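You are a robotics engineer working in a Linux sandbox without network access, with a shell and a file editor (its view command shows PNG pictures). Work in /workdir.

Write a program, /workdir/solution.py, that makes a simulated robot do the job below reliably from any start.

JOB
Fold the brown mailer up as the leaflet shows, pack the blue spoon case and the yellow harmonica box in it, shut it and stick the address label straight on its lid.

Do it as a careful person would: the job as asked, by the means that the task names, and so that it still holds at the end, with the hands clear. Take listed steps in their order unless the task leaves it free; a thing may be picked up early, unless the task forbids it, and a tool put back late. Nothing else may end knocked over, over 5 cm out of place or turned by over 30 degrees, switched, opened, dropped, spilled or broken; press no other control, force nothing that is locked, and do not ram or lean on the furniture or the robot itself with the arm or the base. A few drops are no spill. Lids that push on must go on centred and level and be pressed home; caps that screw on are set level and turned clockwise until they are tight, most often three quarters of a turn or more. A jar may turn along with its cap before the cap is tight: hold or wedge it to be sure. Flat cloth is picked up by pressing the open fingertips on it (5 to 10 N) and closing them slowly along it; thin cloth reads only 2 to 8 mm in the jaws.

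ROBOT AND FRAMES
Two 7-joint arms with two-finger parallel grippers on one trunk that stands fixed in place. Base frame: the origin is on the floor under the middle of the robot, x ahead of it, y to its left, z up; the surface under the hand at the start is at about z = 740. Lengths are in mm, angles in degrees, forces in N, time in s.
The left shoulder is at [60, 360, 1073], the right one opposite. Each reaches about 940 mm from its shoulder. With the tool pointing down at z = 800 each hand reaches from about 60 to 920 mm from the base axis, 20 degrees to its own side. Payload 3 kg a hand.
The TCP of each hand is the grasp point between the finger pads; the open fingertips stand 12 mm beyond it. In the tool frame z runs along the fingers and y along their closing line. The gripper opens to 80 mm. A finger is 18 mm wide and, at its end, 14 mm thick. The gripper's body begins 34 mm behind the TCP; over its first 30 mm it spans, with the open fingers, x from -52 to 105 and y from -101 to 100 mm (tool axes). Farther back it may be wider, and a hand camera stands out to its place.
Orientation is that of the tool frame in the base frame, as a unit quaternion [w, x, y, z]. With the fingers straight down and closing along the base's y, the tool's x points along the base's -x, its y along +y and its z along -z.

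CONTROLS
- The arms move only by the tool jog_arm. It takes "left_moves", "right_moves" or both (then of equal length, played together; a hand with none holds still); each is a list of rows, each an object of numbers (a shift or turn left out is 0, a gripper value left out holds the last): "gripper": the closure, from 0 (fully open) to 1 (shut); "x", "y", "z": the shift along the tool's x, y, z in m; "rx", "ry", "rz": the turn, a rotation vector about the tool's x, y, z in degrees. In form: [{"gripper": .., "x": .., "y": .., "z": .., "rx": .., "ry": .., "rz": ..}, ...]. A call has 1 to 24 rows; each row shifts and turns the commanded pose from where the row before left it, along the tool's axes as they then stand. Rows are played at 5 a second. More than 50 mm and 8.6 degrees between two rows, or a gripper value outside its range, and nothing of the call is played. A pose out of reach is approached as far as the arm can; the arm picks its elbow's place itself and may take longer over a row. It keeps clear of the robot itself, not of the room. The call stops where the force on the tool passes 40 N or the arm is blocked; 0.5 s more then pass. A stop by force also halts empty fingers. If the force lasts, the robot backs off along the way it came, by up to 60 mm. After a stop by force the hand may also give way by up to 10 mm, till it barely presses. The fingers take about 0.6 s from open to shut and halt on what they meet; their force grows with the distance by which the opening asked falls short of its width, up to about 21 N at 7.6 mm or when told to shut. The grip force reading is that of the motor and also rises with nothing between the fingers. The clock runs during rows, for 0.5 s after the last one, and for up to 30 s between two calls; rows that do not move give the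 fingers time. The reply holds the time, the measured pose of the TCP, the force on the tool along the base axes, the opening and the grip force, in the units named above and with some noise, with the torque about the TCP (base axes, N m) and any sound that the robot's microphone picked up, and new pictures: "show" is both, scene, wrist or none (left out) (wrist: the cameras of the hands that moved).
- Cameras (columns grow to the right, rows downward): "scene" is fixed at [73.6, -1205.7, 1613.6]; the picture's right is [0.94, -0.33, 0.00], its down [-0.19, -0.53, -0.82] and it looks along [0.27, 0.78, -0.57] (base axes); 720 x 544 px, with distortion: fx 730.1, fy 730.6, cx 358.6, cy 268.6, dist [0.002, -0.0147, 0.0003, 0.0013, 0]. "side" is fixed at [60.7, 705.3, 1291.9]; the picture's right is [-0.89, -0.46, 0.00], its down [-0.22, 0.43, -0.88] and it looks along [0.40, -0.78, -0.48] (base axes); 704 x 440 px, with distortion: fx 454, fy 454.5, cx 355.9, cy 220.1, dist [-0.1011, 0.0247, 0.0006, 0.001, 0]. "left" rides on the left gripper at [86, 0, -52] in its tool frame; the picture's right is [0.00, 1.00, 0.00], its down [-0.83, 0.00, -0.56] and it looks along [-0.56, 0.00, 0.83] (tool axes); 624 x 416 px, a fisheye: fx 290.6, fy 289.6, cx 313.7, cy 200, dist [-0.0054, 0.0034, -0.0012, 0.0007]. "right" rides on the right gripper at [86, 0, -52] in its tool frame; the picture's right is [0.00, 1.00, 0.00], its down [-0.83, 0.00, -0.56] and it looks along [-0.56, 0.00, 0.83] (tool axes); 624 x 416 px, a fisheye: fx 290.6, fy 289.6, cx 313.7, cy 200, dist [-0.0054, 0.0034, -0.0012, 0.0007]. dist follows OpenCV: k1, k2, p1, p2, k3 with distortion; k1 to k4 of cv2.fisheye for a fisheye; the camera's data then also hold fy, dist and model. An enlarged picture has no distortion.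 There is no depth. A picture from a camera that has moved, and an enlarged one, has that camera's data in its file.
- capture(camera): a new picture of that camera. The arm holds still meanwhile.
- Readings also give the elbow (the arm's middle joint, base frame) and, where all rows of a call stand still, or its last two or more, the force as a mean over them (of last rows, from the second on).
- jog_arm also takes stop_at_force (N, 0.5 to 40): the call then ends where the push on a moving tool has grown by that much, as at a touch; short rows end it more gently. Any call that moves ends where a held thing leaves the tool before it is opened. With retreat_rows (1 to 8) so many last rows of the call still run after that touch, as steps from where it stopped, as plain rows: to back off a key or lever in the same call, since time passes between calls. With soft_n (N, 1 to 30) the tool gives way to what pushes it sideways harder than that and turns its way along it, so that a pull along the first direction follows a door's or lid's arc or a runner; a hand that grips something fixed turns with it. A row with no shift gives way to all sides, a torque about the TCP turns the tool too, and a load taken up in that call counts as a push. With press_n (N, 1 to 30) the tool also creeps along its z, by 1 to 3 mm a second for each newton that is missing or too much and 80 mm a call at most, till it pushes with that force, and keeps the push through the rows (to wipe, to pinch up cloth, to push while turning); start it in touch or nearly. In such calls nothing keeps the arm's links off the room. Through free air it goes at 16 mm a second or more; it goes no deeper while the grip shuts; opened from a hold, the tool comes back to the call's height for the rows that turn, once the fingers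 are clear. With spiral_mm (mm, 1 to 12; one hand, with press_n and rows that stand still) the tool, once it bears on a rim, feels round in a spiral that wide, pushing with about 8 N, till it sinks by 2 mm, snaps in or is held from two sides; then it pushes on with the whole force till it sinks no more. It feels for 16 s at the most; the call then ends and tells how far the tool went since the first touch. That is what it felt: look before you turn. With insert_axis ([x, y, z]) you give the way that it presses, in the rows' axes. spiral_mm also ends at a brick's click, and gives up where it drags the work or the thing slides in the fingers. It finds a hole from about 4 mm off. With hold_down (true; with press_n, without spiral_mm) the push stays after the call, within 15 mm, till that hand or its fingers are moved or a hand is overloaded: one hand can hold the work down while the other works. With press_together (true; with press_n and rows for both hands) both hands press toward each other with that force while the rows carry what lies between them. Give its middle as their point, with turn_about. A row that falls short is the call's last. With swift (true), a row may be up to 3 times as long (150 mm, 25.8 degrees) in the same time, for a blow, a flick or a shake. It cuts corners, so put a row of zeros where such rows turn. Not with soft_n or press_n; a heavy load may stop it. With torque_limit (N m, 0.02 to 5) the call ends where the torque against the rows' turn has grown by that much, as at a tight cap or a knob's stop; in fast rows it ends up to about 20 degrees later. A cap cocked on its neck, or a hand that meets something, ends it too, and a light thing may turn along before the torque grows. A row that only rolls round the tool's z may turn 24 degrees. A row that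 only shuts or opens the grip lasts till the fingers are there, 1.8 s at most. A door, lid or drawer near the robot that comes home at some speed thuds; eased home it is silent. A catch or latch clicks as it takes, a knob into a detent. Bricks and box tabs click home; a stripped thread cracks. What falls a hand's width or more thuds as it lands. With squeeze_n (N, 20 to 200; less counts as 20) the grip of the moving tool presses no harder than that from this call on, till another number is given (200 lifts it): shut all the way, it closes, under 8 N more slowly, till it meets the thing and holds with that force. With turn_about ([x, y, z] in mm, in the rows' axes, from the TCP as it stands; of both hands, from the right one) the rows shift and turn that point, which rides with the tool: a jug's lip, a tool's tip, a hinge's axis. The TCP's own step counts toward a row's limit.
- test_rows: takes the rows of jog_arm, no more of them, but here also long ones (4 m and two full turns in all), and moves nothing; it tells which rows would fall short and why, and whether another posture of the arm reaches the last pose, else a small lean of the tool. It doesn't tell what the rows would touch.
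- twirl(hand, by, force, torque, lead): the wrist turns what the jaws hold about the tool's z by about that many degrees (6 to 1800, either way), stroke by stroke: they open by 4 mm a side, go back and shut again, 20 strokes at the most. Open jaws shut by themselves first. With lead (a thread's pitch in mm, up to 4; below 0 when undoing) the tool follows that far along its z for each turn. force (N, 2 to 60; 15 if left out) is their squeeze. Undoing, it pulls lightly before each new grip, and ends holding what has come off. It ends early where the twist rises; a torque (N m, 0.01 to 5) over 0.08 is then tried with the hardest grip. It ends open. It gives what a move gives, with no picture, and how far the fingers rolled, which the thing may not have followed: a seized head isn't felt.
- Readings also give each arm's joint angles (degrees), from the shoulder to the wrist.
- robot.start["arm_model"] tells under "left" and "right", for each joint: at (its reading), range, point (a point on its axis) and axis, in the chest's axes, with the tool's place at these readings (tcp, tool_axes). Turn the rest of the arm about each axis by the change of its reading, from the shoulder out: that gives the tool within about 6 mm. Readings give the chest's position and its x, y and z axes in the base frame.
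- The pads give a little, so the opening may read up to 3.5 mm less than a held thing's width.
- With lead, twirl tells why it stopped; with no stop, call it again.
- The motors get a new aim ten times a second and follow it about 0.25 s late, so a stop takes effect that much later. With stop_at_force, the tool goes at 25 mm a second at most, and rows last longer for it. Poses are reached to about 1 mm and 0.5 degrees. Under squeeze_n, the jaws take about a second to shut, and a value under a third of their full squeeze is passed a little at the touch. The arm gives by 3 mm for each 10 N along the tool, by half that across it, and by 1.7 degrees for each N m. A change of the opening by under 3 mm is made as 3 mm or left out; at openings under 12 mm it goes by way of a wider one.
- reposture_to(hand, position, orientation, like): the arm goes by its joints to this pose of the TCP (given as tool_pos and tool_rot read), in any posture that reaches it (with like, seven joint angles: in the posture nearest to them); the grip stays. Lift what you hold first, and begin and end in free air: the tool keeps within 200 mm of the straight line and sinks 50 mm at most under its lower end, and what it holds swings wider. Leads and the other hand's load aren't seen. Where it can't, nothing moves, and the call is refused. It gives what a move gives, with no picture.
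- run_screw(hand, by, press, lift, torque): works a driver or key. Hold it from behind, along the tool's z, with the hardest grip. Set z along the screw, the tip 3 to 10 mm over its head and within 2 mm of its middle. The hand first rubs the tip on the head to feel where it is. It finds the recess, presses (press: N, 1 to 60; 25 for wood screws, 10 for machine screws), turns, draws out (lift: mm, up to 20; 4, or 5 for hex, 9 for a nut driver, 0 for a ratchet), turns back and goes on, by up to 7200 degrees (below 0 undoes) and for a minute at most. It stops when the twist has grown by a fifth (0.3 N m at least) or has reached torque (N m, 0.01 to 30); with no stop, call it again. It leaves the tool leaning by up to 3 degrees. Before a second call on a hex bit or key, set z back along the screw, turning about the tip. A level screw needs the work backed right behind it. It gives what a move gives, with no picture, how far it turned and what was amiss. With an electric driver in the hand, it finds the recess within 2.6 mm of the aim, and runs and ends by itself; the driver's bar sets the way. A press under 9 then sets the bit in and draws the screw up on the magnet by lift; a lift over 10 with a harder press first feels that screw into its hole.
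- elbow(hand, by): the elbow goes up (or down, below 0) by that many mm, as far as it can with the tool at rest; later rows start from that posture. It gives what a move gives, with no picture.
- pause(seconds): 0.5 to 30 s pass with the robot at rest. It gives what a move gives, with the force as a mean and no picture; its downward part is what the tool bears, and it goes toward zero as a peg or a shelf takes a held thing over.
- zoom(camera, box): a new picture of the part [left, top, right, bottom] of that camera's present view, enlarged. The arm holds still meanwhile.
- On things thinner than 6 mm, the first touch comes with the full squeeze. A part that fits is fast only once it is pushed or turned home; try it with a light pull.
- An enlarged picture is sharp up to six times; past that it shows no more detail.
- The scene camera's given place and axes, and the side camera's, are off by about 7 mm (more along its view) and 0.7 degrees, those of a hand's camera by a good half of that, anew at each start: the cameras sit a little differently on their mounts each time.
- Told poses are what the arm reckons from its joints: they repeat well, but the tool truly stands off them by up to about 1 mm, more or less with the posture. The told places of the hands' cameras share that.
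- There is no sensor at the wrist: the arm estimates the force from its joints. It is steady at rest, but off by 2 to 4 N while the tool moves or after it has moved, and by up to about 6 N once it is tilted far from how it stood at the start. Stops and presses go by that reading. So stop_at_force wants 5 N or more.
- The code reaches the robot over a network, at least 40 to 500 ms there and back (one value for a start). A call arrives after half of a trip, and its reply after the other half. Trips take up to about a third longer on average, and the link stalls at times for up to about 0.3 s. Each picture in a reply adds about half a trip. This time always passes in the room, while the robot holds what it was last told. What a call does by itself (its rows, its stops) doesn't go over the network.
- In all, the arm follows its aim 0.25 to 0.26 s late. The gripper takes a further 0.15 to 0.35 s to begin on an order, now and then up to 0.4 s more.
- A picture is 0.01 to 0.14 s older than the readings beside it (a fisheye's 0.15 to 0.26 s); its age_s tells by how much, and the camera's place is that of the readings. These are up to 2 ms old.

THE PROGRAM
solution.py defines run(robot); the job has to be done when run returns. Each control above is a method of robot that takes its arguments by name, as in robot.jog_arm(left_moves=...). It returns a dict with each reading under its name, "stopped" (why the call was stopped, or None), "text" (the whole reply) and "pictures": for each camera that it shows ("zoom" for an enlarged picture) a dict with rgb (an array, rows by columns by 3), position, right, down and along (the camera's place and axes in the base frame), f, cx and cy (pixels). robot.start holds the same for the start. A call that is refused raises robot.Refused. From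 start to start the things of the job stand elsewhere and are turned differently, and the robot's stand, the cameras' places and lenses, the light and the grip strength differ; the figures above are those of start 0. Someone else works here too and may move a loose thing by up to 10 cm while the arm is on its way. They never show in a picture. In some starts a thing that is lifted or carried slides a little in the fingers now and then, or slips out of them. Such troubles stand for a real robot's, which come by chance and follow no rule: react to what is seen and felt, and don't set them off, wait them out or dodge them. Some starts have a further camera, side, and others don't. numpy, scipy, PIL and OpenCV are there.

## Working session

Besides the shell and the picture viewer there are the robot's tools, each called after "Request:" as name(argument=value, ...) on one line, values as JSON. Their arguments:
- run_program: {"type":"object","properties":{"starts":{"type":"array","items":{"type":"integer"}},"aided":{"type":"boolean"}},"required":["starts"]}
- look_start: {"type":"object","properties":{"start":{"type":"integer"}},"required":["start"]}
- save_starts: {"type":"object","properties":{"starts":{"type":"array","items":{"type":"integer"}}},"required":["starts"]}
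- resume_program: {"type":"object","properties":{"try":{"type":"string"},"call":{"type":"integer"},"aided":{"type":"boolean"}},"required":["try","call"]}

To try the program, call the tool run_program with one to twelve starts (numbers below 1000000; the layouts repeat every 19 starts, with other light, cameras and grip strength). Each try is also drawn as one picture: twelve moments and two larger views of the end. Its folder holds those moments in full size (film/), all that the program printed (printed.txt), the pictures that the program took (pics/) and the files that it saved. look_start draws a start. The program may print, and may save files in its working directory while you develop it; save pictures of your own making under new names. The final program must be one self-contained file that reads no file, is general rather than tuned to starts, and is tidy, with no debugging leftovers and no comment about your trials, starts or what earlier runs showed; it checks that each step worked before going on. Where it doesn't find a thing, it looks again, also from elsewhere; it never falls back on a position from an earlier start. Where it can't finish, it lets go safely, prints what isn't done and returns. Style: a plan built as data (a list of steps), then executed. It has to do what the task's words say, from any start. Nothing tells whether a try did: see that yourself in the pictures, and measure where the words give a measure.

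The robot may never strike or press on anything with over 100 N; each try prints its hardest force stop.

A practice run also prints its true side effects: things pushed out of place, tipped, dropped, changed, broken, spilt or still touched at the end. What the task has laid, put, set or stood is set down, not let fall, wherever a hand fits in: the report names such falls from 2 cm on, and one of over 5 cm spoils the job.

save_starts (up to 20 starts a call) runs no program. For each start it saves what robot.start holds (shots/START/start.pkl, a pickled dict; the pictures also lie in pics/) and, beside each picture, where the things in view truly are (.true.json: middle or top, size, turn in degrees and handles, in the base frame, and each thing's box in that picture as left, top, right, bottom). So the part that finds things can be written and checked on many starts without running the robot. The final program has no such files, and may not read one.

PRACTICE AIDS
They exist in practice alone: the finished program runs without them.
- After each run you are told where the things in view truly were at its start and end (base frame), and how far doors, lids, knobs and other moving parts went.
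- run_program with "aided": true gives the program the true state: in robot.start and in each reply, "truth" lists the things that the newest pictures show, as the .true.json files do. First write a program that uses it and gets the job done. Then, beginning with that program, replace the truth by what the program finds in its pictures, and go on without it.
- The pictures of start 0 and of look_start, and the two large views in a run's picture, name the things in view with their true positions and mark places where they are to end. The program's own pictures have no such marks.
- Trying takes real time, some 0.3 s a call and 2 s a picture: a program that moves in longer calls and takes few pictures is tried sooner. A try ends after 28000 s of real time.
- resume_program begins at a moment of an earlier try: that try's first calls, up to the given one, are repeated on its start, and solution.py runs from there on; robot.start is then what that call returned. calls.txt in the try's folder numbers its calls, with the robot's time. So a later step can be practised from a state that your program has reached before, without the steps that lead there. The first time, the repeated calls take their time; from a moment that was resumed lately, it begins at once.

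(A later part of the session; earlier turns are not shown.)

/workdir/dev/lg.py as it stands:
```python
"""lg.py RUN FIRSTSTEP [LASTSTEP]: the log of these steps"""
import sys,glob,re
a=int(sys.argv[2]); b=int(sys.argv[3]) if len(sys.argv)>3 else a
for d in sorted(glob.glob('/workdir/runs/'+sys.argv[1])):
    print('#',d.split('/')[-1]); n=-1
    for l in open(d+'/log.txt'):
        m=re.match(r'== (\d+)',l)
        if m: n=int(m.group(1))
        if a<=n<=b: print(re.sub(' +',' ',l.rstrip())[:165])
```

```bash
cd /workdir; python3 dev/lg.py 084_start40 4 15 | grep -v "site\|^ at\|^[a-z].*stopped" | cut -c1-150
```

```text
# 084_start40
== 4 raise the back wall (call 159, 296 s)
[169] under L(-183 2 20)F(5 -4 38)w80 q35,91,7 R(86 260 53)F(2 -0 1)w0 q21,43,34 box(-0 1 1|0|0)
 TEXT[171] stopped in row 12 (left hand): the force on the tool passed its limit at 41 N (the readings are from after the stop); the commanded pose is
[172] FAILED L(-185 3 20)F(1 -0 1)w80 q35,88,6 R(71 30 205)F(3 -1 -0)w0 q32,68,40 box(-34 -96 35|-29|12) lid=4 linne=3 ltop=7
[182] look sup 0.36 moved(-91 -115|-16.1) back~0 lid~1 | box(1 11 38|0|34) lid=1 back=34 ltop=2 lfear=-34
[186] pinch L(-76 -64 47)F(2 0 -1)w3 q25,82,4 R(184 194 242)F(1 -2 -2)w80 q18,6,46 box(2 -1 2|0|0) back=31 lwall=3
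[191] look sup 0.39 moved(1 -2|-0.6) back~-0 | box(1 0 2|1|0) lwall=0
[202] under L(-183 2 19)F(2 -3 34)w80 q-24,99,32 R(86 261 54)F(2 -2 1)w0 q14,50,37 box(1 2 1|1|0) linne=0
[206] over L(-183 3 19)F(2 -2 34)w80 q-24,99,32 R(73 -55 170)F(4 -2 -1)w0 q26,84,36 box(-4 -77 3|-23|1) lid=7 back=97
[215] look sup 0.50 moved(-5 -33|-9.2) back~70 lid~2 | box(1 0 2|1|0) lid=1
 shows back -0.26 of 48491
raise the back wall: the back wall does not stand
[216] FAILED L(-141 30 242)F(1 -1 0)w80 q30,6,46 R(134 77 242)F(2 -1 -1)w80 q20,7,46 box(1 0 2|1|0)
[223] look sup 0.53 moved(-0 0|-0.0) back~72 lid~3 | box(1 -0 2|1|0)
[227] pinch L(-76 -64 47)F(2 -0 1)w3 q25,10,3 R(133 75 242)F(2 -1 -2)w80 q17,6,46 box(1 -1 2|-0|0) back=46
[232] look sup 0.39 moved(0 -2|-0.4) back~71 lid~6 | box(1 1 2|0|0)
[242] under L(-183 3 19)F(5 -4 34)w80 q13,94,18 R(88 261 54)F(3 -1 0)w0 q16,48,36 box(-0 2 2|0|0)
[246] over L(-183 4 19)F(4 -3 34)w80 q13,94,18 R(73 -57 169)F(1 -1 2)w0 q27,83,35 box(5 -42 2|-13|0) lid=6 back=113
[253] look sup 0.75 moved(1 -18|-5.8) back~55 lid~1 | box(1 0 2|0|0) lid=1
 shows back 0.04 of 44073
== 5 turn in the right ears (call 253, 485 s)
[257] pinch L(-77 -65 47)F(2 -1 0)w3 q22,10,4 R(134 52 242)F(2 -1 -2)w80 q18,6,46 box(1 -2 2|0|0) back=55
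[262] look sup 0.67 moved(1 -2|-0.3) back~54 lid~1 | box(1 1 2|0|0)
[267] ear L(-78 -63 48)F(1 0 -0)w3 q15,6,12 R(71 59 45)F(-0 -2 -2)w0 q-10,23,25 box(0 2 2|0|0) rbear=155 back=48
[273] ear L(-78 -63 48)F(2 -2 -2)w3 q15,6,12 R(72 -29 46)F(3 -1 -1)w0 q7,25,14 box(1 1 2|0|0) rbear=90 back=51 rfear=153
[278] look sup 0.64 moved(0 0|-0.3) back~52 lid~0 | box(0 0 2|1|0) rfear=89
 shows right back ear 0.96 of 2361
 shows right front ear 0.98 of 1289
== 6 turn in the left ears (call 278, 545 s)
[285] pinch L(-202 -30 142)F(1 -1 0)w40 q18,16,26 R(75 -64 48)F(1 -2 -1)w3 q14,26,10 box(1 0 2|-0|0)
[290] look sup 0.61 moved(1 1|-0.8) back~52 lid~2 | box(0 -0 2|1|0)
[295] ear L(-70 57 45)F(1 0 0)w0 q-9,19,32 R(75 -64 48)F(2 -2 0)w3 q12,24,12 box(1 -0 2|1|0) lbear=157
[301] ear L(-71 -32 47)F(2 1 0)w0 q10,11,18 R(75 -64 48)F(2 -2 0)w3 q12,24,12 box(0 -1 2|1|0) lbear=92 lfear=154
[306] look sup 0.62 moved(0 -1|0.3) back~51 | box(-0 -0 2|1|0) lfear=90
 shows left back ear 0.96 of 2477
 shows left front ear 0.96 of 1360
== 7 fold the right side (call 306, 605 s)
[311] righted L(-100 24 40)F(1 -0 3)w3 q-11,-12,10 R(74 -64 48)F(1 -2 1)w3 q12,24,12 box(1 1 2|1|0) back=89
[318] look sup 0.72 moved(-0 -1|-0.0) back~88 | box(1 1 1|1|0)
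[321] rolled L(-115 24 38)F(2 -1 2)w3 q25,-10,-10 R(254 -29 102)F(1 -1 -1)w0 q18,44,31 box(-6 4 43|2|24) lbear=88 lwall=24
[325] open L(-99 25 40)F(0 1 3)w3 q-13,-9,9 R(111 -28 90)F(2 -2 3)w60 q21,67,31 box(2 4 1|1|0) rinne=12 rtop=29 rwall=90 lwall=9
[328] 240 L(-100 25 40)F(-1 1 4)w3 q-13,-9,9 R(88 -29 32)F(1 -3 3)w36 q-8,26,17 box(-0 2 1|1|0) rinne=46 rtop=99
 TEXT[329] stopped in row 3 (right hand): the held thing left the tool; the commanded pose is now the measured one
[331] 250 L(-100 25 40)F(0 1 -0)w3 q-13,-9,9 R(92 -29 31)F(1 -5 4)w25 q-14,20,19 box(-0 3 1|1|0) rinne=60
[333] 260 L(-100 25 40)F(1 1 0)w3 q-13,-9,9 R(95 -29 32)F(2 -3 3)w20 q-13,21,18 box(-0 3 1|1|0) rinne=78 rtop=87
[335] shut L(-100 25 40)F(1 1 1)w3 q-13,-9,9 R(100 -29 35)F(2 -2 -1)w9 q-13,22,18 box(-0 2 2|1|0) rinne=109 rtop=71
[337] 11 L(-100 25 40)F(1 2 0)w3 q-13,-9,9 R(100 -29 34)F(5 -11 26)w9 q-14,21,19 box(-0 3 2|1|0) rinne=102 rtop=78
 TEXT[338] heard: click, click
[339] seated L(-100 25 40)F(1 1 -0)w3 q-13,-9,9 R(99 -28 28)F(1 -5 14)w16 q-13,21,18 box(-0 3 1|1|0) rinne=91 rtop=88
[346] look sup 0.49 moved(-1 4|1.3) | box(2 -0 1|0|0)
 shows right wall 0.53 of 1393
== 8 fold the left side (call 346, 682 s)
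[350] pinch L(-99 23 40)F(3 -0 1)w3 q-13,-9,9 R(76 -63 47)F(-0 -1 0)w3 q22,2,11 box(3 1 2|0|0)
[356] look sup 0.46 moved(5 2|0.3) | box(-1 -1 2|-0|0)
[359] rolled L(-256 -27 102)F(1 -2 -1)w0 q34,43,22 R(93 -66 56)F(1 -3 -0)w3 q56,11,5 box(9 -1 43|-0|24)
[363] open L(-112 -27 91)F(2 -2 0)w60 q31,68,20 R(72 -66 47)F(0 0 -1)w3 q21,2,11 box(-0 -1 2|-0|0) linne=13 ltop=27 lwall=90
[366] 240 L(-89 -27 32)F(1 -1 1)w35 q-10,23,22 R(72 -66 47)F(2 -0 -0)w3 q22,3,11 box(-0 -1 2|-0|0) linne=48 ltop=99
[368] 250 L(-93 -27 31)F(4 -1 -1)w26 q-14,19,25 R(71 -66 47)F(-1 -2 3)w3 q22,3,11 box(-1 -1 2|-0|0) linne=59
[370] 260 L(-96 -28 33)F(3 0 -0)w20 q-14,20,24 R(72 -66 47)F(0 -1 1)w3 q22,3,11 box(-1 -1 2|-0|0) linne=77 ltop=87
[372] shut L(-100 -27 36)F(-1 -0 -5)w9 q-13,20,24 R(72 -66 47)F(3 -1 2)w3 q22,3,11 box(-0 -1 2|-0|0) linne=110 ltop=70
[374] 11 L(-100 -27 35)F(-8 -9 23)w9 q-15,18,24 R(72 -66 47)F(5 -1 1)w3 q22,3,11 box(1 -1 1|-0|0) linne=107 ltop=73
[376] seated L(-100 -27 30)F(-0 -5 14)w16 q-14,19,24 R(71 -66 47)F(-1 -0 1)w3 q22,3,11 box(-0 -1 1|-0|0) ltop=70
[383] look sup 0.54 moved(0 3|-0.7) | box(-0 -4 2|1|0)
 shows left wall 0.43 of 1458
== 9 lay the lid back (call 383, 755 s)
[388] look sup 0.51 moved(0 0|-0.2) | box(-1 -3 2|0|0)
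[393] tuck L(-52 64 221)F(3 -1 -1)w3 q29,2,42 R(72 -67 47)F(1 -1 -0)w3 q23,4,4 box(-1 -3 2|0|0)
[396] back L(-52 179 50)F(1 1 1)w3 q18,-12,31 R(72 -68 47)F(2 -4 1)w3 q23,4,4 box(-0 -4 2|0|0) lid=-108 tuck=113 back=86
== 10 fold the right wing (call 397, 783 s)
[406] wing L(-52 187 106)F(2 0 -2)w3 q20,-11,37 R(66 140 93)F(3 -0 0)w0 q-1,6,26 box(-2 -16 17|0|14) rwing=158 lid=-68 tuck=86
[415] look sup 0.64 moved(-1 -5|-0.3) tuck~58 | box(1 1 1|0|0) rwing=92 lid=-62 tuck=64
 shows right wing 0.85 of 3137
== 11 fold the left wing (call 415, 819 s)
[420] tuck L(-139 23 241)F(-1 -0 1)w80 q31,3,46 R(53 175 151)F(-0 -0 0)w3 q20,-6,37 box(0 -1 2|-1|0)
[427] wing L(-66 139 92)F(1 0 2)w0 q1,3,27 R(53 187 108)F(2 -2 0)w3 q19,-7,34 box(0 -14 17|0|14) lid=-68 tuck=85 linne=63 ltop=54 lwall=52 lwing=162
[436] look sup 0.51 moved(-1 -3|-0.5) tuck~58 | box(1 1 1|-0|0) lid=-62 tuck=64 lwing=94
 shows left wing 0.85 of 3346
== 12 pack the spoon case (call 436, 860 s)
[440] look sup 0.52 moved(0 0|-0.0) tuck~59 | box(1 1 1|0|0)
[447] the spoon case off (0.2 1.0 11.0|-0.2) tilt 0
[451] got L(-289 78 27)F(2 -1 -1)w41 q9,-15,17 R(102 -44 77)F(2 -3 8)w0 q24,93,26 box(1 1 1|0|0)
[453] over L(-1 8 99)F(1 -1 -1)w41 q17,-13,31 R(102 -43 77)F(1 -2 7)w0 q24,93,26 box(1 2 1|0|0)
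[456] down L(-0 9 28)F(1 -0 2)w41 q12,-18,24 R(102 -43 77)F(1 -2 7)w0 q24,93,26 box(1 2 1|0|0)
[460] put L(-0 9 109)F(1 -0 -0)w47 q18,-12,32 R(102 -43 77)F(2 -2 7)w0 q24,93,26 box(1 2 1|0|0) lid=-66
[460] the spoon case off (-0.9 8.9 14.0|0.0) tilt 0
== 13 push it to the back (call 460, 901 s)
[464] pushed L(-1 6 31)F(2 -3 1)w0 q13,-19,24 R(102 -43 77)F(1 -1 7)w0 q24,93,26 box(1 2 1|0|0)
[466] up L(-1 -1 112)F(1 -2 -0)w0 q17,-12,32 R(102 -43 77)F(1 -1 7)w0 q24,93,26 box(1 2 1|0|0)
[466] the spoon case off (-0.4 38.9 14.0|0.0) tilt 0
== 14 pack the harmonica box (call 466, 912 s)
[470] look sup 0.44 moved(1 1|-0.1) lid~-69 tuck~57 | box(1 1 1|0|0)
[473] the harmonica box off (-0.4 0.7 12.0|0.9) tilt 0
[477] got L(-329 -2 28)F(1 -1 -2)w33 q5,-11,9 R(101 -44 77)F(2 -2 7)w0 q24,93,26 box(1 1 1|0|0)
[479] over L(1 -18 102)F(1 0 -1)w33 q17,-11,30 R(101 -44 77)F(3 -2 8)w0 q24,93,26 box(1 1 1|0|0)
[482] down L(1 -18 31)F(0 -1 -1)w33 q12,-17,22 R(101 -44 77)F(2 -2 7)w0 q24,93,26 box(1 1 1|0|0)
[486] put L(-0 -18 112)F(1 -1 -1)w40 q18,-11,31 R(101 -44 77)F(2 -2 7)w0 q24,93,26 box(1 -0 1|0|0)
[486] the harmonica box off (-0.1 -18.1 15.0|0.1) tilt 0
== 15 shut the lid (call 486, 945 s)
[494] look sup 0.46 moved(-0 -3|0.1) tuck~55 | box(1 3 1|0|0)
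[503] tuck L(-102 -43 76)F(0 -1 8)w0 q24,91,26 R(55 181 142)F(3 2 1)w2 q23,-9,36 box(1 2 1|0|0) tuck=70 ltop=57
[506] 100 L(-102 -43 76)F(-0 -0 8)w0 q24,92,26 R(53 11 201)F(2 1 -1)w3 q-3,-127,36 box(2 2 3|-1|1) lid=13 tuck=48
[510] free L(-102 -43 76)F(1 1 6)w0 q24,92,26 R(53 54 247)F(2 -2 -1)w60 q-8,-73,11 box(1 2 1|0|0) lid=-16 tuck=55
[516] 44 L(-101 -44 76)F(3 -2 5)w0 q24,91,26 R(14 -15 151)F(5 3 3)w80 q-2,24,68 box(14 -39 1|-21|0) lid=20 tuck=99 lbear=93 linne=85 ltop=36 lwing=99 
 TEXT[517] stopped in row 11 (right hand): the force on the tool passed its limit at 47 N (the readings are from after the stop); the commanded pose i
[518] FAILED L(-102 -43 76)F(1 -2 1)w0 q24,91,26 R(11 -10 155)F(1 2 12)w48 q-2,18,47 box(10 -26 1|-12|0) lid=24 tuck=116 back=89 lbear=101 linne=98 lt
Not done: shut the lid; stick the label on
```

```bash
cd /workdir && ls && wc -l v2/*.py && cat v2/a_head.py v2/b_arms.py
```

```text
b.sh
dev
ed.py
mk.py
pics
rect_leaf.py
runs
shots
solution.py
src
start0
summ.py
v2
  127 v2/a_head.py
  157 v2/b_arms.py
  241 v2/c_sight.py
  107 v2/d_job.py
  285 v2/e_fold.py
  142 v2/f_pack.py
  135 v2/g_close.py
   59 v2/h_plan.py
   77 v2/z_dev.py
 1330 total
"""Fold the mailer, pack the spoon case and the harmonica box, shut it and label it.

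Lengths are in mm, angles in degrees. Places on the mailer are given in its own frame: u along
its length (to the right as seen from its front), v toward its lid, z above the table. Moves are
written for the right side; `side` -1 mirrors them for the left hand.
"""
import copy
import itertools
import math
import re
from collections import namedtuple

import cv2
import numpy as np
from scipy.optimize import least_squares
from scipy.spatial.transform import Rotation

LEFT, RIGHT = -1, 1
NAME = {LEFT: "left", RIGHT: "right"}
UP = np.array([0.0, 0.0, 1.0])
TABLE = 740.0       # height of the table top
TIP = 12.0          # the fingertips stand this far beyond the TCP
TCP = (0, 0, 0)
BOARD = 2.8         # thickness of the card
HINGE = 60.4        # height of the lid's crease on the folded box
RIM = 61.8          # height of its walls
TRAY = 5.0          # height of the tray's floor
FEEDER = 75.0       # height of the label on its feeder
SQUARE = -90.0      # the turn at which the mailer's front faces the robot
POSTURE = [-3, 0, 30, 138, 0, 46, -65]      # joint angles with the elbow swung a little outward

Pose = namedtuple("Pose", "p R width")


class Trouble(Exception):
    """A step did not do what it should."""


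def require(condition, complaint):
    if not condition:
        raise Trouble(complaint)


# ---------------------------------------------------------------- geometry

def sin(deg):
    return np.sin(np.radians(deg))


def cos(deg):
    return np.cos(np.radians(deg))


def turn(x=0.0, y=0.0, z=0.0):
    """Rotation matrix of a rotation vector."""
    return cv2.Rodrigues(np.radians([x, y, z]))[0]


def turn_of(R):
    return Rotation.from_matrix(R).as_rotvec(degrees=True)


def wrap(deg, period=360.0):
    return (deg + period / 2) % period - period / 2


def span(first, last, step):
    return np.linspace(first, last, max(1, math.ceil(abs(last - first) / step - 1e-9)) + 1)


def arc(centre, radius, angle, sign=1):
    return centre[0] + sign * radius * cos(angle), centre[1] + radius * sin(angle)


def attitude(camera, lean=(0.0, 0.0)):
    """Fingers down, the hand's camera toward the azimuth `camera`, the wrist leant along `lean`."""
    return turn(-lean[1], lean[0]) @ turn(z=camera) @ np.diag([1.0, -1.0, -1.0])


class Frame:
    """A place and a turn on the table."""

    def __init__(self, x, y, yaw, z=0.0):
        self.origin = np.array([x, y, TABLE + z])
        self.R = turn(z=yaw)

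    @property
    def yaw(self):
        return math.degrees(math.atan2(self.R[1, 0], self.R[0, 0]))

    def world(self, point):
        return self.origin + np.asarray(point, float) @ self.R.T

    def local(self, point):
        return (point - self.origin) @ self.R

    def at(self, u, v, z=0.0, yaw=0.0):
        other = copy.copy(self)
        other.origin, other.R = self.world((u, v, z)), self.R @ turn(z=yaw)
        return other

    def toward(self, other, part):
        return self.at(*self.local(other.origin) * part, wrap(other.yaw - self.yaw) * part)

    def near(self, other, mm, deg):
        return np.linalg.norm(self.origin - other.origin) <= mm and abs(wrap(self.yaw - other.yaw)) <= deg

    def tipped(self, about, u=0.0, v=0.0):
        """This frame turned round its point `about` by so many degrees about u and v."""
        other = copy.copy(self)
        other.R = self.R @ turn(u, v)
        other.origin = self.world(about) - other.R @ np.asarray(about, float)
        return other

    def tool(self, side, point, camera, lean=(0, 0), width=None, contact=(0, 0, TIP)):
        """The tool pose that puts the tool's point `contact` at `point`."""
        R = attitude(camera, lean)
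        p = np.asarray(point, float) - R @ contact
        if side == LEFT:
            p, R = p * [-1, 1, 1], np.diag([-1, 1, 1]) @ R @ np.diag([1, -1, 1])
        return Pose(self.world(p), self.R @ R, width)

    def carry(self, pose, other):
        """Where a pose goes when this frame goes to the other."""
        return Pose(other.world(self.local(pose.p)), other.R @ self.R.T @ pose.R, pose.width)


# ---------------------------------------------------------------- arms

class Arms:
    """Turns lists of tool poses into jog rows, and keeps the pose at which each hand aims."""

    def __init__(self, robot):
        self.robot = robot
        self.state = robot.start
        self.aim = {side: self.pose(side) for side in NAME}

    def pose(self, side):
        w, x, y, z = self.state[NAME[side] + "_tool_rot"]
        return Pose(np.array(self.state[NAME[side] + "_tool_pos"], float),
                    Rotation.from_quat([x, y, z, w]).as_matrix(), self.state[NAME[side] + "_width"])

    def force(self, side):
        return np.array(self.state[NAME[side] + "_contact_force"], float)

    def call(self, control, **arguments):
        try:
            reply = getattr(self.robot, control)(**arguments)
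        except self.robot.Refused as refusal:
            self.settle(NAME)
            raise Trouble(f"{control} was refused: {refusal}") from refusal
        if "left_tool_pos" in reply:
            self.state = reply
        return reply

    def wait(self, seconds):
        self.call("pause", seconds=seconds)

    def joints(self, side):
        return np.array(self.state[NAME[side] + "_joint angles"], float)

    def raise_elbow(self, side):
        """The elbow wanders as the hand turns; this brings it back over the arm."""
        if not 0 < self.joints(side)[2] < 50:
            self.call("elbow", hand=NAME[side], by=200)

    def untwist(self, side, goal):
        """At a pose high in free air, take the posture that keeps the forearm clear of the other one."""
        if np.any(np.abs(self.joints(side) - POSTURE)[[2, 4]] > (8, 60)):
            x, y, z, w = Rotation.from_matrix(goal.R).as_quat()
            self.call("reposture_to", hand=NAME[side], position=goal.p.tolist(), orientation=[w, x, y, z],
                      like=POSTURE)
            self.settle([side])

    def settle(self, sides):
        """After a stop the hands aim where they stand."""
        self.aim.update({side: self.pose(side)._replace(width=None) for side in sides})

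    def go(self, side, *poses, **options):
        self.move({side: poses}, **options)

    def grip(self, side, width):
        self.go(side, self.aim[side]._replace(width=width))

    def shifted(self, side, shift, width=None):
        return Pose(self.aim[side].p + shift, self.aim[side].R, width)

    def move(self, paths, step=45.0, carrying=False):
        """Play the paths ({side: [Pose]}) together, at most `step` mm a row."""
        stops = self.stops(paths, step)
        done, count, halts = 0, len(next(iter(stops.values()))), 0
        while done < count:
            size = math.ceil((count - done) / math.ceil((count - done) / 24))
            reply = self.call("jog_arm", **{NAME[side] + "_moves": [self.row(side, stop) for stop in way[done:done + size]]
                                            for side, way in stops.items()})
            why = reply["stopped"]
            miss = max(np.linalg.norm(self.pose(side).p - self.aim[side].p) for side in paths)
            if why or miss > 16 or "out of reach" in reply["text"]:
                self.settle(paths)
                halts += 1
                row = re.search(r"in row (\d+)", reply["text"])
                if why and row and "left the tool" in why and not carrying and halts < 5:
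                    done += int(row.group(1)) - 1       # card slid off a pad that only pushed it
                    continue
                require(not why and miss <= 16, why or "an arm fell short of its pose")
            done += size

    def stops(self, paths, step):
        stops, last = {side: [] for side in paths}, dict(self.aim)
        for i in range(max(map(len, paths.values()))):
            goals = {side: path[min(i, len(path) - 1)] for side, path in paths.items()}
            turns = {side: turn_of(last[side].R.T @ goal.R) for side, goal in goals.items()}
            rows = max(max(np.linalg.norm(goal.p - last[side].p) / step, np.linalg.norm(turns[side]) / 8.0)
                       for side, goal in goals.items())
            rows = max(1, math.ceil(rows - 1e-6))
            for side, goal in goals.items():
                p, R, _ = last[side]
                stops[side] += [Pose(p + (goal.p - p) * k / rows, R @ turn(*turns[side] * k / rows), goal.width)
                                for k in range(1, rows + 1)]
            last.update(goals)
        return stops

    def row(self, side, goal):
        at = self.aim[side]
        numbers = np.r_[at.R.T @ (goal.p - at.p) / 1000, turn_of(at.R.T @ goal.R)]
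        row = dict(zip(("x", "y", "z", "rx", "ry", "rz"), map(float, numbers)))
        if goal.width is not None:
            row["gripper"] = float(np.clip(1 - goal.width / 80, 0, 1))
        self.aim[side] = goal
        return row

    @staticmethod
    def swing(side, start, goal):
        """A straight path on which the wrist rolls the way that its last joint allows."""
        def split(R):
            axis = np.cross(-UP, R[:, 2])
            size = np.linalg.norm(axis)
            tilt = axis / (size + 1e-12) * math.degrees(math.atan2(size, -R[2, 2]))
            x = turn(*-tilt) @ R[:, 0]
            roll = side * math.degrees(math.atan2(-x[1], -x[0]))
            return np.r_[tilt, 180 + side * (wrap(roll - 80) + 80)]

        a, b = split(start.R), split(goal.R)
        return [Pose(start.p + (goal.p - start.p) * part, turn(*mix[:3]) @ attitude(mix[3]), goal.width)
                for part in span(0, 1, 1 / 6)[1:] for mix in [a + (b - a) * part]]

    def travel(self, goals, height, **options):
        """Up to the height over the table, across, and down to the goals ({side: Pose})."""
        def aloft(pose):
            return pose._replace(p=np.r_[pose.p[:2], max(pose.p[2], TABLE + height)])

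        tops = {side: aloft(self.shifted(side, 0)) for side in goals}
        self.move({side: [tops[side], *self.swing(side, tops[side], aloft(goal)), goal]
                   for side, goal in goals.items()}, **options)
        for side in goals:
            self.raise_elbow(side)

    def rise(self, goals):
        """Go up to poses high in free air ({side: Pose}), and end there in a good posture."""
        try:
            self.travel(goals, 150)
        except Trouble:
            require(all(self.pose(side).p[2] > TABLE + 130 for side in goals), "a hand cannot rise")
        for side, goal in goals.items():
            self.untwist(side, goal)
        if any(abs(self.pose(side).width - goal.width) > 5 for side, goal in goals.items()):
            self.move({side: [goal] for side, goal in goals.items()})

    def press(self, poses, newtons):
        """Bring the tools down on what lies at the poses ({side: Pose}) till each bears so many newtons."""
        def sunk(depths):
            return {side: [pose._replace(p=pose.p - UP * depths[side])] for side, pose in poses.items()}

        self.move(sunk(dict.fromkeys(poses, -4)), step=8)
        idle = {side: self.force(side)[2] for side in poses}
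        depths = dict.fromkeys(poses, 1.0)
        for _ in range(3):
            self.move(sunk(depths), step=1)
            lack = {side: newtons - self.force(side)[2] + idle[side] for side in poses}
            if max(map(abs, lack.values())) < 1.5:
                break
            depths = {side: depths[side] + lack[side] / 3.3 for side in poses}
```

```bash
cd /workdir && cat v2/d_job.py v2/e_fold.py
```

```text
# ---------------------------------------------------------------- what the robot knows

def watching(frame, side, height=230):
    """From here the hand's camera overlooks the frame."""
    x, y, _ = frame.world((0, 20, 0))
    return Frame(max(x, 440), y, SQUARE).tool(side, (140, 0, height), 0, width=80)


class Job(Arms):
    """The arms, with what has been seen and what each hand holds."""

    def __init__(self, robot):
        super().__init__(robot)
        self.trims = {side: np.zeros(6) for side in NAME}
        self.holds = dict.fromkeys(NAME)
        self.box = None         # the mailer's frame
        self.bends = {}         # its creases
        self.clear = None       # bare table, over GRID
        self.seen = {}          # where the other things were last seen
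        self.views = []

    def photograph(self, *sides):
        self.wait(0.5)
        self.views = [View(self.call("capture", camera=NAME[side])["pictures"][NAME[side]], side, self.trims)
                      for side in sides]
        return self.views

    def look(self, *sides, loose=None):
        """Find the mailer anew with these hands, and measure the bends named in `loose`."""
        sides = sides or [side for side in NAME if not self.holds[side]]
        for height in (230, 330):
            self.rise({side: watching(self.box, side, height) for side in sides})
            views = self.photograph(*sides)
            found = fit(views, MAILER, self.box, self.bends, loose)
            if found.support["all"] < 0.5:
                start = nearby(views[0], MAILER, self.box, self.bends)
                found = max(found, fit(views, MAILER, start, self.bends, loose), key=lambda f: f.support["all"])
            #@ self.fitted(found)
            if found.support["all"] > 0.3:
                self.box, self.bends = found.frame, found.bends
                return
        raise Trouble("the mailer is not to be seen as it should lie")

    def outline(self, view, bends=()):
        return view.cover(MAILER.loops(self.box, {**self.bends, **dict(bends)}, view.eye))

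    def shows(self, bends, instead):
        """Whether the last pictures show the mailer with these bends rather than with the others."""
        votes = area = 0
        for view in self.views:
            a, b = self.outline(view, bends), self.outline(view, instead)
            votes += ((a - b) * view.surfaces(np.maximum(a, b))).sum()
            area += np.abs(a - b).sum()
        #@ print(f'      shows {list(bends)[0]} {votes / (area + 1):.2f} of {area:.0f}')
        return votes > -0.1 * area

    def site(self, patches, x, y):
        """The square place nearest to x, y where the patches (u0, u1, v0, v1) fall on bare table."""
        kernel = stencil([np.array(oblong(*patch)) @ turn(z=SQUARE)[:2, :2].T for patch in patches], 400)
        blocked = cv2.filter2D(np.float32(~self.clear), -1, np.float32(kernel))
        cost = 1.5 * blocked + np.linalg.norm(GRID - (x, y), axis=-1)
        #@ print('      site', GRID.reshape(-1, 2)[cost.argmin()], 'blocked', round(blocked.flat[cost.argmin()]))
        return Frame(*GRID.reshape(-1, 2)[cost.argmin()], SQUARE)


def detect(views, shape, z, period, allowed=True):
    """The frame of a thing that lies flat on the plane z, or None."""
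    for start, view in candidates(views, shape, z, period, allowed):
        found = fit([view], shape, start, reaches=(8, 5, 3, 3))
        if found.support["all"] > 0.55:
            return found.frame
    return None


def survey(job):
    """Find the blank, trim the hand cameras on it, and map the bare table and the other things."""
    views = []
    for x, y in ((480, -40), (420, -140), (560, 40)):
        over = Frame(x, y, SQUARE)
        job.travel({side: over.tool(side, (200, 0, 370), -90, (0, 15), 80) for side in NAME}, 250)
        views += job.photograph(*NAME)
        job.box = detect(job.views, MAILER, 0, 360)
        if job.box:
            break
    require(job.box, "the flat mailer was not found")
    x, y, _ = job.box.world((0, 40, 0))
    over = Frame(np.clip(x, 440, 560), np.clip(y, -140, 40), SQUARE)
    for camera, height in ((65, 250), (0, 290)):
        job.travel({side: over.tool(side, (170, 0, height), camera, width=80) for side in NAME}, 250)
        views += job.photograph(*NAME)
    found = fit(views, MAILER, job.box, trim=True)
    #@ job.fitted(found); print('      trims', job.trims[LEFT], job.trims[RIGHT])
    require(found.support["all"] > 0.7, "the views of the blank disagree")
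    job.box, job.bends = found.frame, found.bends

    bare = sum(np.float32(plan_view(view, view.surfaces(job.outline(view)), 0) < -0.5) for view in views) > 0
    blank = np.zeros(bare.shape, np.uint8)
    for loop in MAILER.loops(job.box, {}, UP * 2000):
        cv2.fillPoly(blank, [np.round((loop[:, :2] - GRID[0, 0]) / CELL).astype(np.int32)], 1)
    clear = cv2.morphologyEx(blank | bare, cv2.MORPH_CLOSE, np.ones((5, 5), np.uint8))
    job.clear = cv2.morphologyEx(clear, cv2.MORPH_OPEN, np.ones((7, 7), np.uint8)) > 0
    for shape, z in ((SPOON_CASE, TRAY), (HARMONICA_BOX, TRAY), (LABEL, FEEDER)):
        job.seen[shape.name] = detect(views, shape, z, 180, ~job.clear & REACH)
        #@ job.spotted(shape, job.seen[shape.name])
    #@ job.save_map()


# ---------------------------------------------------------------- folding

FLAT_ROOM = [(-240, 240, -75, 75), (-170, 170, -130, 250), (-100, 100, 0, 310), (-30, 30, -150, 0)]
BACK_ROOM = [(-240, 240, -75, 75), (-170, 170, 0, 250), (-100, 100, 0, 310), (60, 240, 200, 340)]
SIDE_ROOM = [(-240, 240, -75, 75), (-200, 200, 0, 175)]
BOX_ROOM = [(-200, 200, -80, 200), (-120, 120, 0, 240)]


def drag(job, goal):
    """Slide the blank under a fingertip of each hand."""
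    box = job.box
    middle = box.at(0, 50, 0, SQUARE - box.yaw - wrap(goal.yaw - box.yaw) / 2)
    poses = {side: middle.tool(side, (122, 0, BOARD), 0, (14, 0), 0, (9, 0, TIP)) for side in NAME}
    job.travel({side: pose._replace(p=pose.p + 15 * UP) for side, pose in poses.items()}, 120)
    job.press(poses, 5)
    way = [box.toward(goal, part) for part in span(0, 1.08, 0.18)]
    job.move({side: [box.carry(job.aim[side], place) for place in way] for side in NAME}, step=8)
    job.move({side: [job.shifted(side, 6 * UP)] for side in NAME}, step=1.5)
    job.box = goal


def lay_square(job):
    site = job.site(FLAT_ROOM, 425, -40)
    for _ in range(6):
        job.look()
        if job.box.near(site, 12, 3):
            return
        drag(job, job.box.toward(site, min(1, 48 / (abs(wrap(site.yaw - job.box.yaw)) + 1e-6))))
    require(job.box.near(site, 30, 8), "the blank does not follow the fingertips")


def raise_front(job):
    """The right hand holds the floor down; the left one lifts the wall's edge by friction and folds it over."""
    box = job.box

    def hold(up):
        return box.tool(RIGHT, (0, 30, BOARD + up), -90, (0, 42), 60, (-9, 0, TIP))

    def push(v, z, lean=0):
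        return box.tool(LEFT, (0, v, z), -90, (0, -lean), 0, (-9, 0, TIP))

    def tips():
        return box.local(job.pose(LEFT).p) + (0, 9, -TIP)

    job.travel({RIGHT: hold(20), LEFT: push(-131, 20)}, 120)
    job.move({RIGHT: [hold(4)], LEFT: [push(-131, 4)]}, step=10)
    job.move({RIGHT: [hold(-7)], LEFT: [push(-131, -3)]}, step=0.9)
    #@ job.log('down', 0)
    table = z = tips()[2]
    job.go(LEFT, push(-131, z), step=0.7)
    while tips()[2] < table + 0.25 and z < table + 2:
        z += 0.3
        job.go(LEFT, push(-131, z))
    idle = job.force(LEFT)
    for v in span(-128.5, -111, 2.5):
        job.go(LEFT, push(v, z), step=0.8)
        if (job.force(LEFT) - idle) @ box.R[:, 1] < -8.5:
            break
    #@ job.log('load', 0)
    crease = min(tips()[1] + 59, -59)
    job.go(LEFT, *(push(*arc((crease, z), crease - v, a, -1)) for a in (1.5, 3, 6, 10, 15, 20, 25, 30, 35, 40, 44)))
    #@ job.log('lift')
    _, v, height = tips()
    crease = np.clip(v + math.sqrt(max(59 ** 2 - (height - z) ** 2, 0)) - 2, -64, -48)
    job.go(LEFT, *(push(*arc((crease, z), crease - v, a, -1)) for a in (38, 32, 26)),
           push(*arc((crease, z), 62, 20, -1)), push(crease - 68, 18))

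    def fold(a):
        return push(*arc((crease - 4, BOARD), np.interp(a, [40, 70], [50, 44]), a, -1), np.interp(a, [70, 130], [20, 30]))

    job.go(LEFT, push(crease - 68, 10, 20), push(crease - 56, 9, 20), *map(fold, span(12, 164, 6)))
    job.wait(3)
    #@ job.log('over')
    job.go(LEFT, *map(fold, span(156, 70, 8)))
    job.go(RIGHT, hold(8), step=3)
    job.move({LEFT: [box.tool(LEFT, (60, -100, 120), -90, (5, -15))], RIGHT: [box.tool(RIGHT, (70, 40, 100), -90, (5, 25))]})
    job.bends.update({"front": 88, "left front ear": -23, "right front ear": -23})
    job.look(loose={"front": 8, "left front ear": 15, "right front ear": 15})
    require(job.shows({"front": 88}, {"front": 45}), "the front wall does not stand")


def front_grip(box, side, width=0, up=0):
    return box.tool(side, (76, -64, 47 + up), 0, (10, 0), width, TCP)


def take_front(job, side):
    if job.holds[side] == "front":
        return
    job.travel({side: front_grip(job.box, side, 40, 40)}, 120)
    job.go(side, front_grip(job.box, side, 40), step=15)
    job.grip(side, 0)
    job.wait(0.5)
    job.holds[side] = "front"
    #@ job.log('pinch', 0)
    require(1.5 < job.pose(side).width < 6, "the front wall is not in the jaws")


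def release(job, side):
    """Let go of the mailer, and stand by at the side."""
    what, job.holds[side] = job.holds[side], None
    if what == "tuck":
        job.go(side, *(tuck_grip(job.box, side, a, 92) for a in span(LID_HELD, LID_AT_REST, 4)))
        job.bends.update({"lid": LID_AT_REST - 90, "tuck": 64})
    if what == "rim":
        job.go(side, job.shifted(side, 8 * UP), step=3)
    elif what:
        job.grip(side, 40)
    if what:
        job.go(side, job.shifted(side, -45 * job.aim[side].R[:, 2]))
        standby = job.box.tool(side, (200, 120 if what == "tuck" else -30, 170 if what == "tuck" else 130), 0, (10, 0))
        job.go(side, *job.swing(side, job.aim[side], standby))


def carry(job, side, goal, loose=None):
    """Slide the mailer by its front wall, and keep hold of it."""
    if job.holds[side] == "front" and job.box.near(goal, 10, 2):
        return
    take_front(job, side)
    if not job.box.near(goal, 10, 2):
        held, box = job.aim[side], job.box
        way = [box.toward(goal, part).at(0, 0, 1.5) for part in span(0, 1, 0.25)] + [goal]
        job.go(side, *(box.carry(held, place) for place in way), step=15)
        job.box = goal
    job.raise_elbow(side)
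    job.look(loose=loose)


def crease_back(job):
    """The right hand holds the back wall on the table while the left one swings the floor up by its front wall."""
    carry(job, LEFT, job.site(BACK_ROOM, 425, -40))
    box, held = job.box, job.aim[LEFT]
    hold = box.tool(RIGHT, (66, 92, BOARD), 90, (0, 18), 34, (9, 0, TIP))

    def lifted(a):
        return box.carry(held, box.tipped((0, 64, BOARD / 2), u=-a).tipped((0, -64, BOARD / 2), u=a / 6))

    job.travel({RIGHT: hold._replace(p=hold.p + 20 * UP)}, 140)
    job.press({RIGHT: hold}, 12)
    #@ job.log('held')
    job.go(LEFT, *map(lifted, span(0, 66, 4)))
    job.wait(3)
    #@ job.log('lifted')
    job.go(LEFT, *map(lifted, span(66, 40, 4)))
    job.go(RIGHT, job.shifted(RIGHT, 8 * UP), step=3)
    job.go(RIGHT, job.shifted(RIGHT, box.R @ (60, 0, 40)), job.shifted(RIGHT, box.R @ (200, 0, 100)))
    job.go(LEFT, *map(lifted, span(40, 0, 4)))
    job.bends.update({"front": 89, "back": 29})
    job.look(loose=HANGING_LID)
    require(job.shows({"back": 28}, {"back": 0}), "the back wall has not bent")


def raise_back(job):
    """The left hand holds a side flap down; the right one sweeps the lid far over, and the back wall with it."""
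    carry(job, LEFT, job.site(BACK_ROOM, 425, -40), HANGING_LID)
    release(job, LEFT)
    box = job.box
    hold = box.tool(LEFT, (182, 0, BOARD), 0, (34, 0), 80, (9, 0, TIP))

    def behind(a, out=0):
        v, z = arc((64, BOARD / 2), 203, a)
        u, up = np.interp(a, [68, 90], [79, 65]), np.interp(a, [68, 90, 135], [-27, -5, 6])
        return box.tool(RIGHT, (u + out, v + 18 * sin(a), z + up), 0, (38, 0), 0)

    job.travel({LEFT: hold._replace(p=hold.p + 20 * UP), RIGHT: behind(20, 60)}, 170)
    job.press({LEFT: hold}, 26)
    job.go(RIGHT, behind(20), step=8)
    #@ job.log('under')
    job.go(RIGHT, *map(behind, span(20, 131, 3)))
    job.wait(3)
    #@ job.log('over')
    job.go(RIGHT, *map(behind, span(131, 55, 5)), behind(55, 90))
    job.go(LEFT, job.shifted(LEFT, 8 * UP), step=3)
    job.bends["back"] = 68
    job.look(loose=HANGING_LID)
    require(job.shows({"back": 68}, {"back": 30}), "the back wall does not stand")


HANGING_LID = {"back": 8, "lid": 3}

# Fingertip paths round the ears: u, v, z, the camera's azimuth, and the lean along u and v.
BACK_EAR = [(190, 108, 70, -10, 25, 8), (190, 108, 22, -10, 25, 8), (148, 108, 22, -10, 25, 8),
            (149, 83, 26, -10, 25, 8), (147, 66, 31, -20, 22, 5), (139, 52, 35, -30, 18, 3),
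            (126, 41, 37, -40, 15, 0), (110, 35, 37, -48, 12, 0), (94, 35, 37, -58, 8, 0),
            (79, 41, 36, -70, 5, 0), (68, 54, 34, -80, 5, 0), (68, 58, 33, -80, 5, 0)]
FRONT_EAR = [(*point, 0, 10, 0) for point in [
    (137, -116, 80), (137, -116, 35), (148, -76, 35), (146, -53, 35), (136, -37, 35), (120, -26, 35),
    (106, -22, 35), (96, -20, 35), (84, -21, 35), (71, -27, 35), (68, -31, 35)]]


def fold_ears(job, side):
    """Bend both ears of one side far inward, so that they spring back to square."""
    release(job, side)
    carry(job, -side, job.site(SIDE_ROOM + [(side * 190, side * 325, 55, 125)], 520, 0), HANGING_LID)
    ears = [NAME[side] + " back ear", NAME[side] + " front ear"]
    for way in (BACK_EAR, FRONT_EAR):
        poses = [job.box.tool(side, (u, v, z), camera, lean, 0) for u, v, z, camera, *lean in way]
        job.travel({side: poses[0]}, 110)
        job.go(side, *poses[1:-4], step=12)
        job.go(side, *poses[-4:], step=8)
        job.wait(3)
        #@ job.log('ear')
        job.go(side, *poses[:-7:-1], poses[-6]._replace(p=poses[-6].p + job.box.R @ (side * 20, 0, 60)))
    job.bends.update({**dict.fromkeys(ears, 92), "back": 60})
    job.look(loose=HANGING_LID)
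    for ear in ears:
        require(job.shows({ear: 92}, {ear: -20}), f"the {ear} is not turned in")


def take_ear(job, side):
    """Pinch a back ear and set the back wall upright by it."""
    def grip(width, wall=60, up=0):
        return job.box.tipped((0, 64, BOARD / 2), u=wall - 90).tool(side, (100, 28, 43 + up), -90, (0, -8), width, TCP)

    job.travel({side: grip(36)._replace(p=job.box.world((side * 100, 30, 110)))}, 110)
    job.go(side, grip(36, up=25), grip(36), step=12)
    job.grip(side, 0)
    job.holds[side] = "ear"
    job.go(side, *(grip(0, a) for a in span(60, 97, 4)))
    #@ job.log('righted')
    require(1.5 < job.pose(side).width < 6, "the back ear is not in the jaws")
    job.bends.update({"back": 92})


def fold_side(job, side):
    """The other hand rolls the mailer so that this one gets under the side; it raises the wall, folds
    the inner wall down between its fingers, and presses the tabs into their slots."""
    box, held = job.box, job.aim[-side]

    def holder(roll):
        return box.carry(held, box.tipped((-side * 103, 0, 0), v=-side * roll))

    def finger(u, z, camera, lean, width=0):
        return box.tool(side, (u, -29, z), camera, (lean, 0), width, (0, width / 2, TIP))

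    def jaws(*way):
        return [finger(u, z, -90, lean, width) for u, z, lean, width in way]

    def astride(z, width):
        return box.tool(side, (100, -29, z), -90, width=width)

    job.travel({side: finger(255, 110, 0, 25)}, 120)
    job.move({side: [finger(255, 100, 0, 25), finger(250, 90, 0, 25)], -side: [holder(12), holder(24)]}, step=12)
    #@ job.log('rolled')
    job.go(side, finger(212, 90, 0, 25), finger(205, 108, 0, 25), step=8)
    job.move({side: [finger(u, z, 0, 25) for u, z in ((197, 115), (186, 111), (177, 96), (162, 86))],
              -side: [holder(a) for a in (18, 12, 6, 0)]}, step=4)
    job.go(side, finger(147, 98, -30, 25), finger(120, 108, -60, 30),
           *jaws((87, 104, 35, 0), (83, 100, 36, 25), (80, 96, 36, 60)), step=5)
    #@ job.log('open')
    job.go(side, *jaws((73, 85, 35, 60), (62, 65, 32, 58)), step=4)
    job.go(side, *jaws((60, 52, 26, 55), (58, 38, 20, 53), (60, 25, 12, 48), (70, 19, 4, 36)), step=3)
    #@ job.log('240')
    job.go(side, *jaws((80, 17, 0, 26)), step=2)
    #@ job.log('250')
    job.go(side, *jaws((87, 19.5, 0, 18)), step=1.5)
    #@ job.log('260')
    job.go(side, *jaws((97.5, 24, 2, 4)), step=1.5)
    #@ job.log('shut')
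    job.go(side, *jaws((97.5, 11, 0, 4)), step=1)
    #@ job.log('11')
    job.go(side, astride(17, 16))
    job.go(side, astride(10, 16), step=1.5)
    #@ job.log('seated', 0)
    job.go(side, astride(20, 26))
    job.go(side, astride(90, 26))
    names = [NAME[side] + part for part in (" wall", " top", " inner")]
    job.bends.update(dict.fromkeys(names + ["back", "front"], 90), lid=0)
    job.look()
    require(job.shows(dict.fromkeys(names, 90), dict(zip(names, (60, 50, 50)))), f"the {NAME[side]} side has not latched")


def fold_first_side(job):
    take_ear(job, LEFT)
    release(job, RIGHT)
    job.look(loose=HANGING_LID)
    fold_side(job, RIGHT)


def fold_second_side(job):
    take_front(job, RIGHT)
    release(job, LEFT)
    job.look()
    fold_side(job, LEFT)
```

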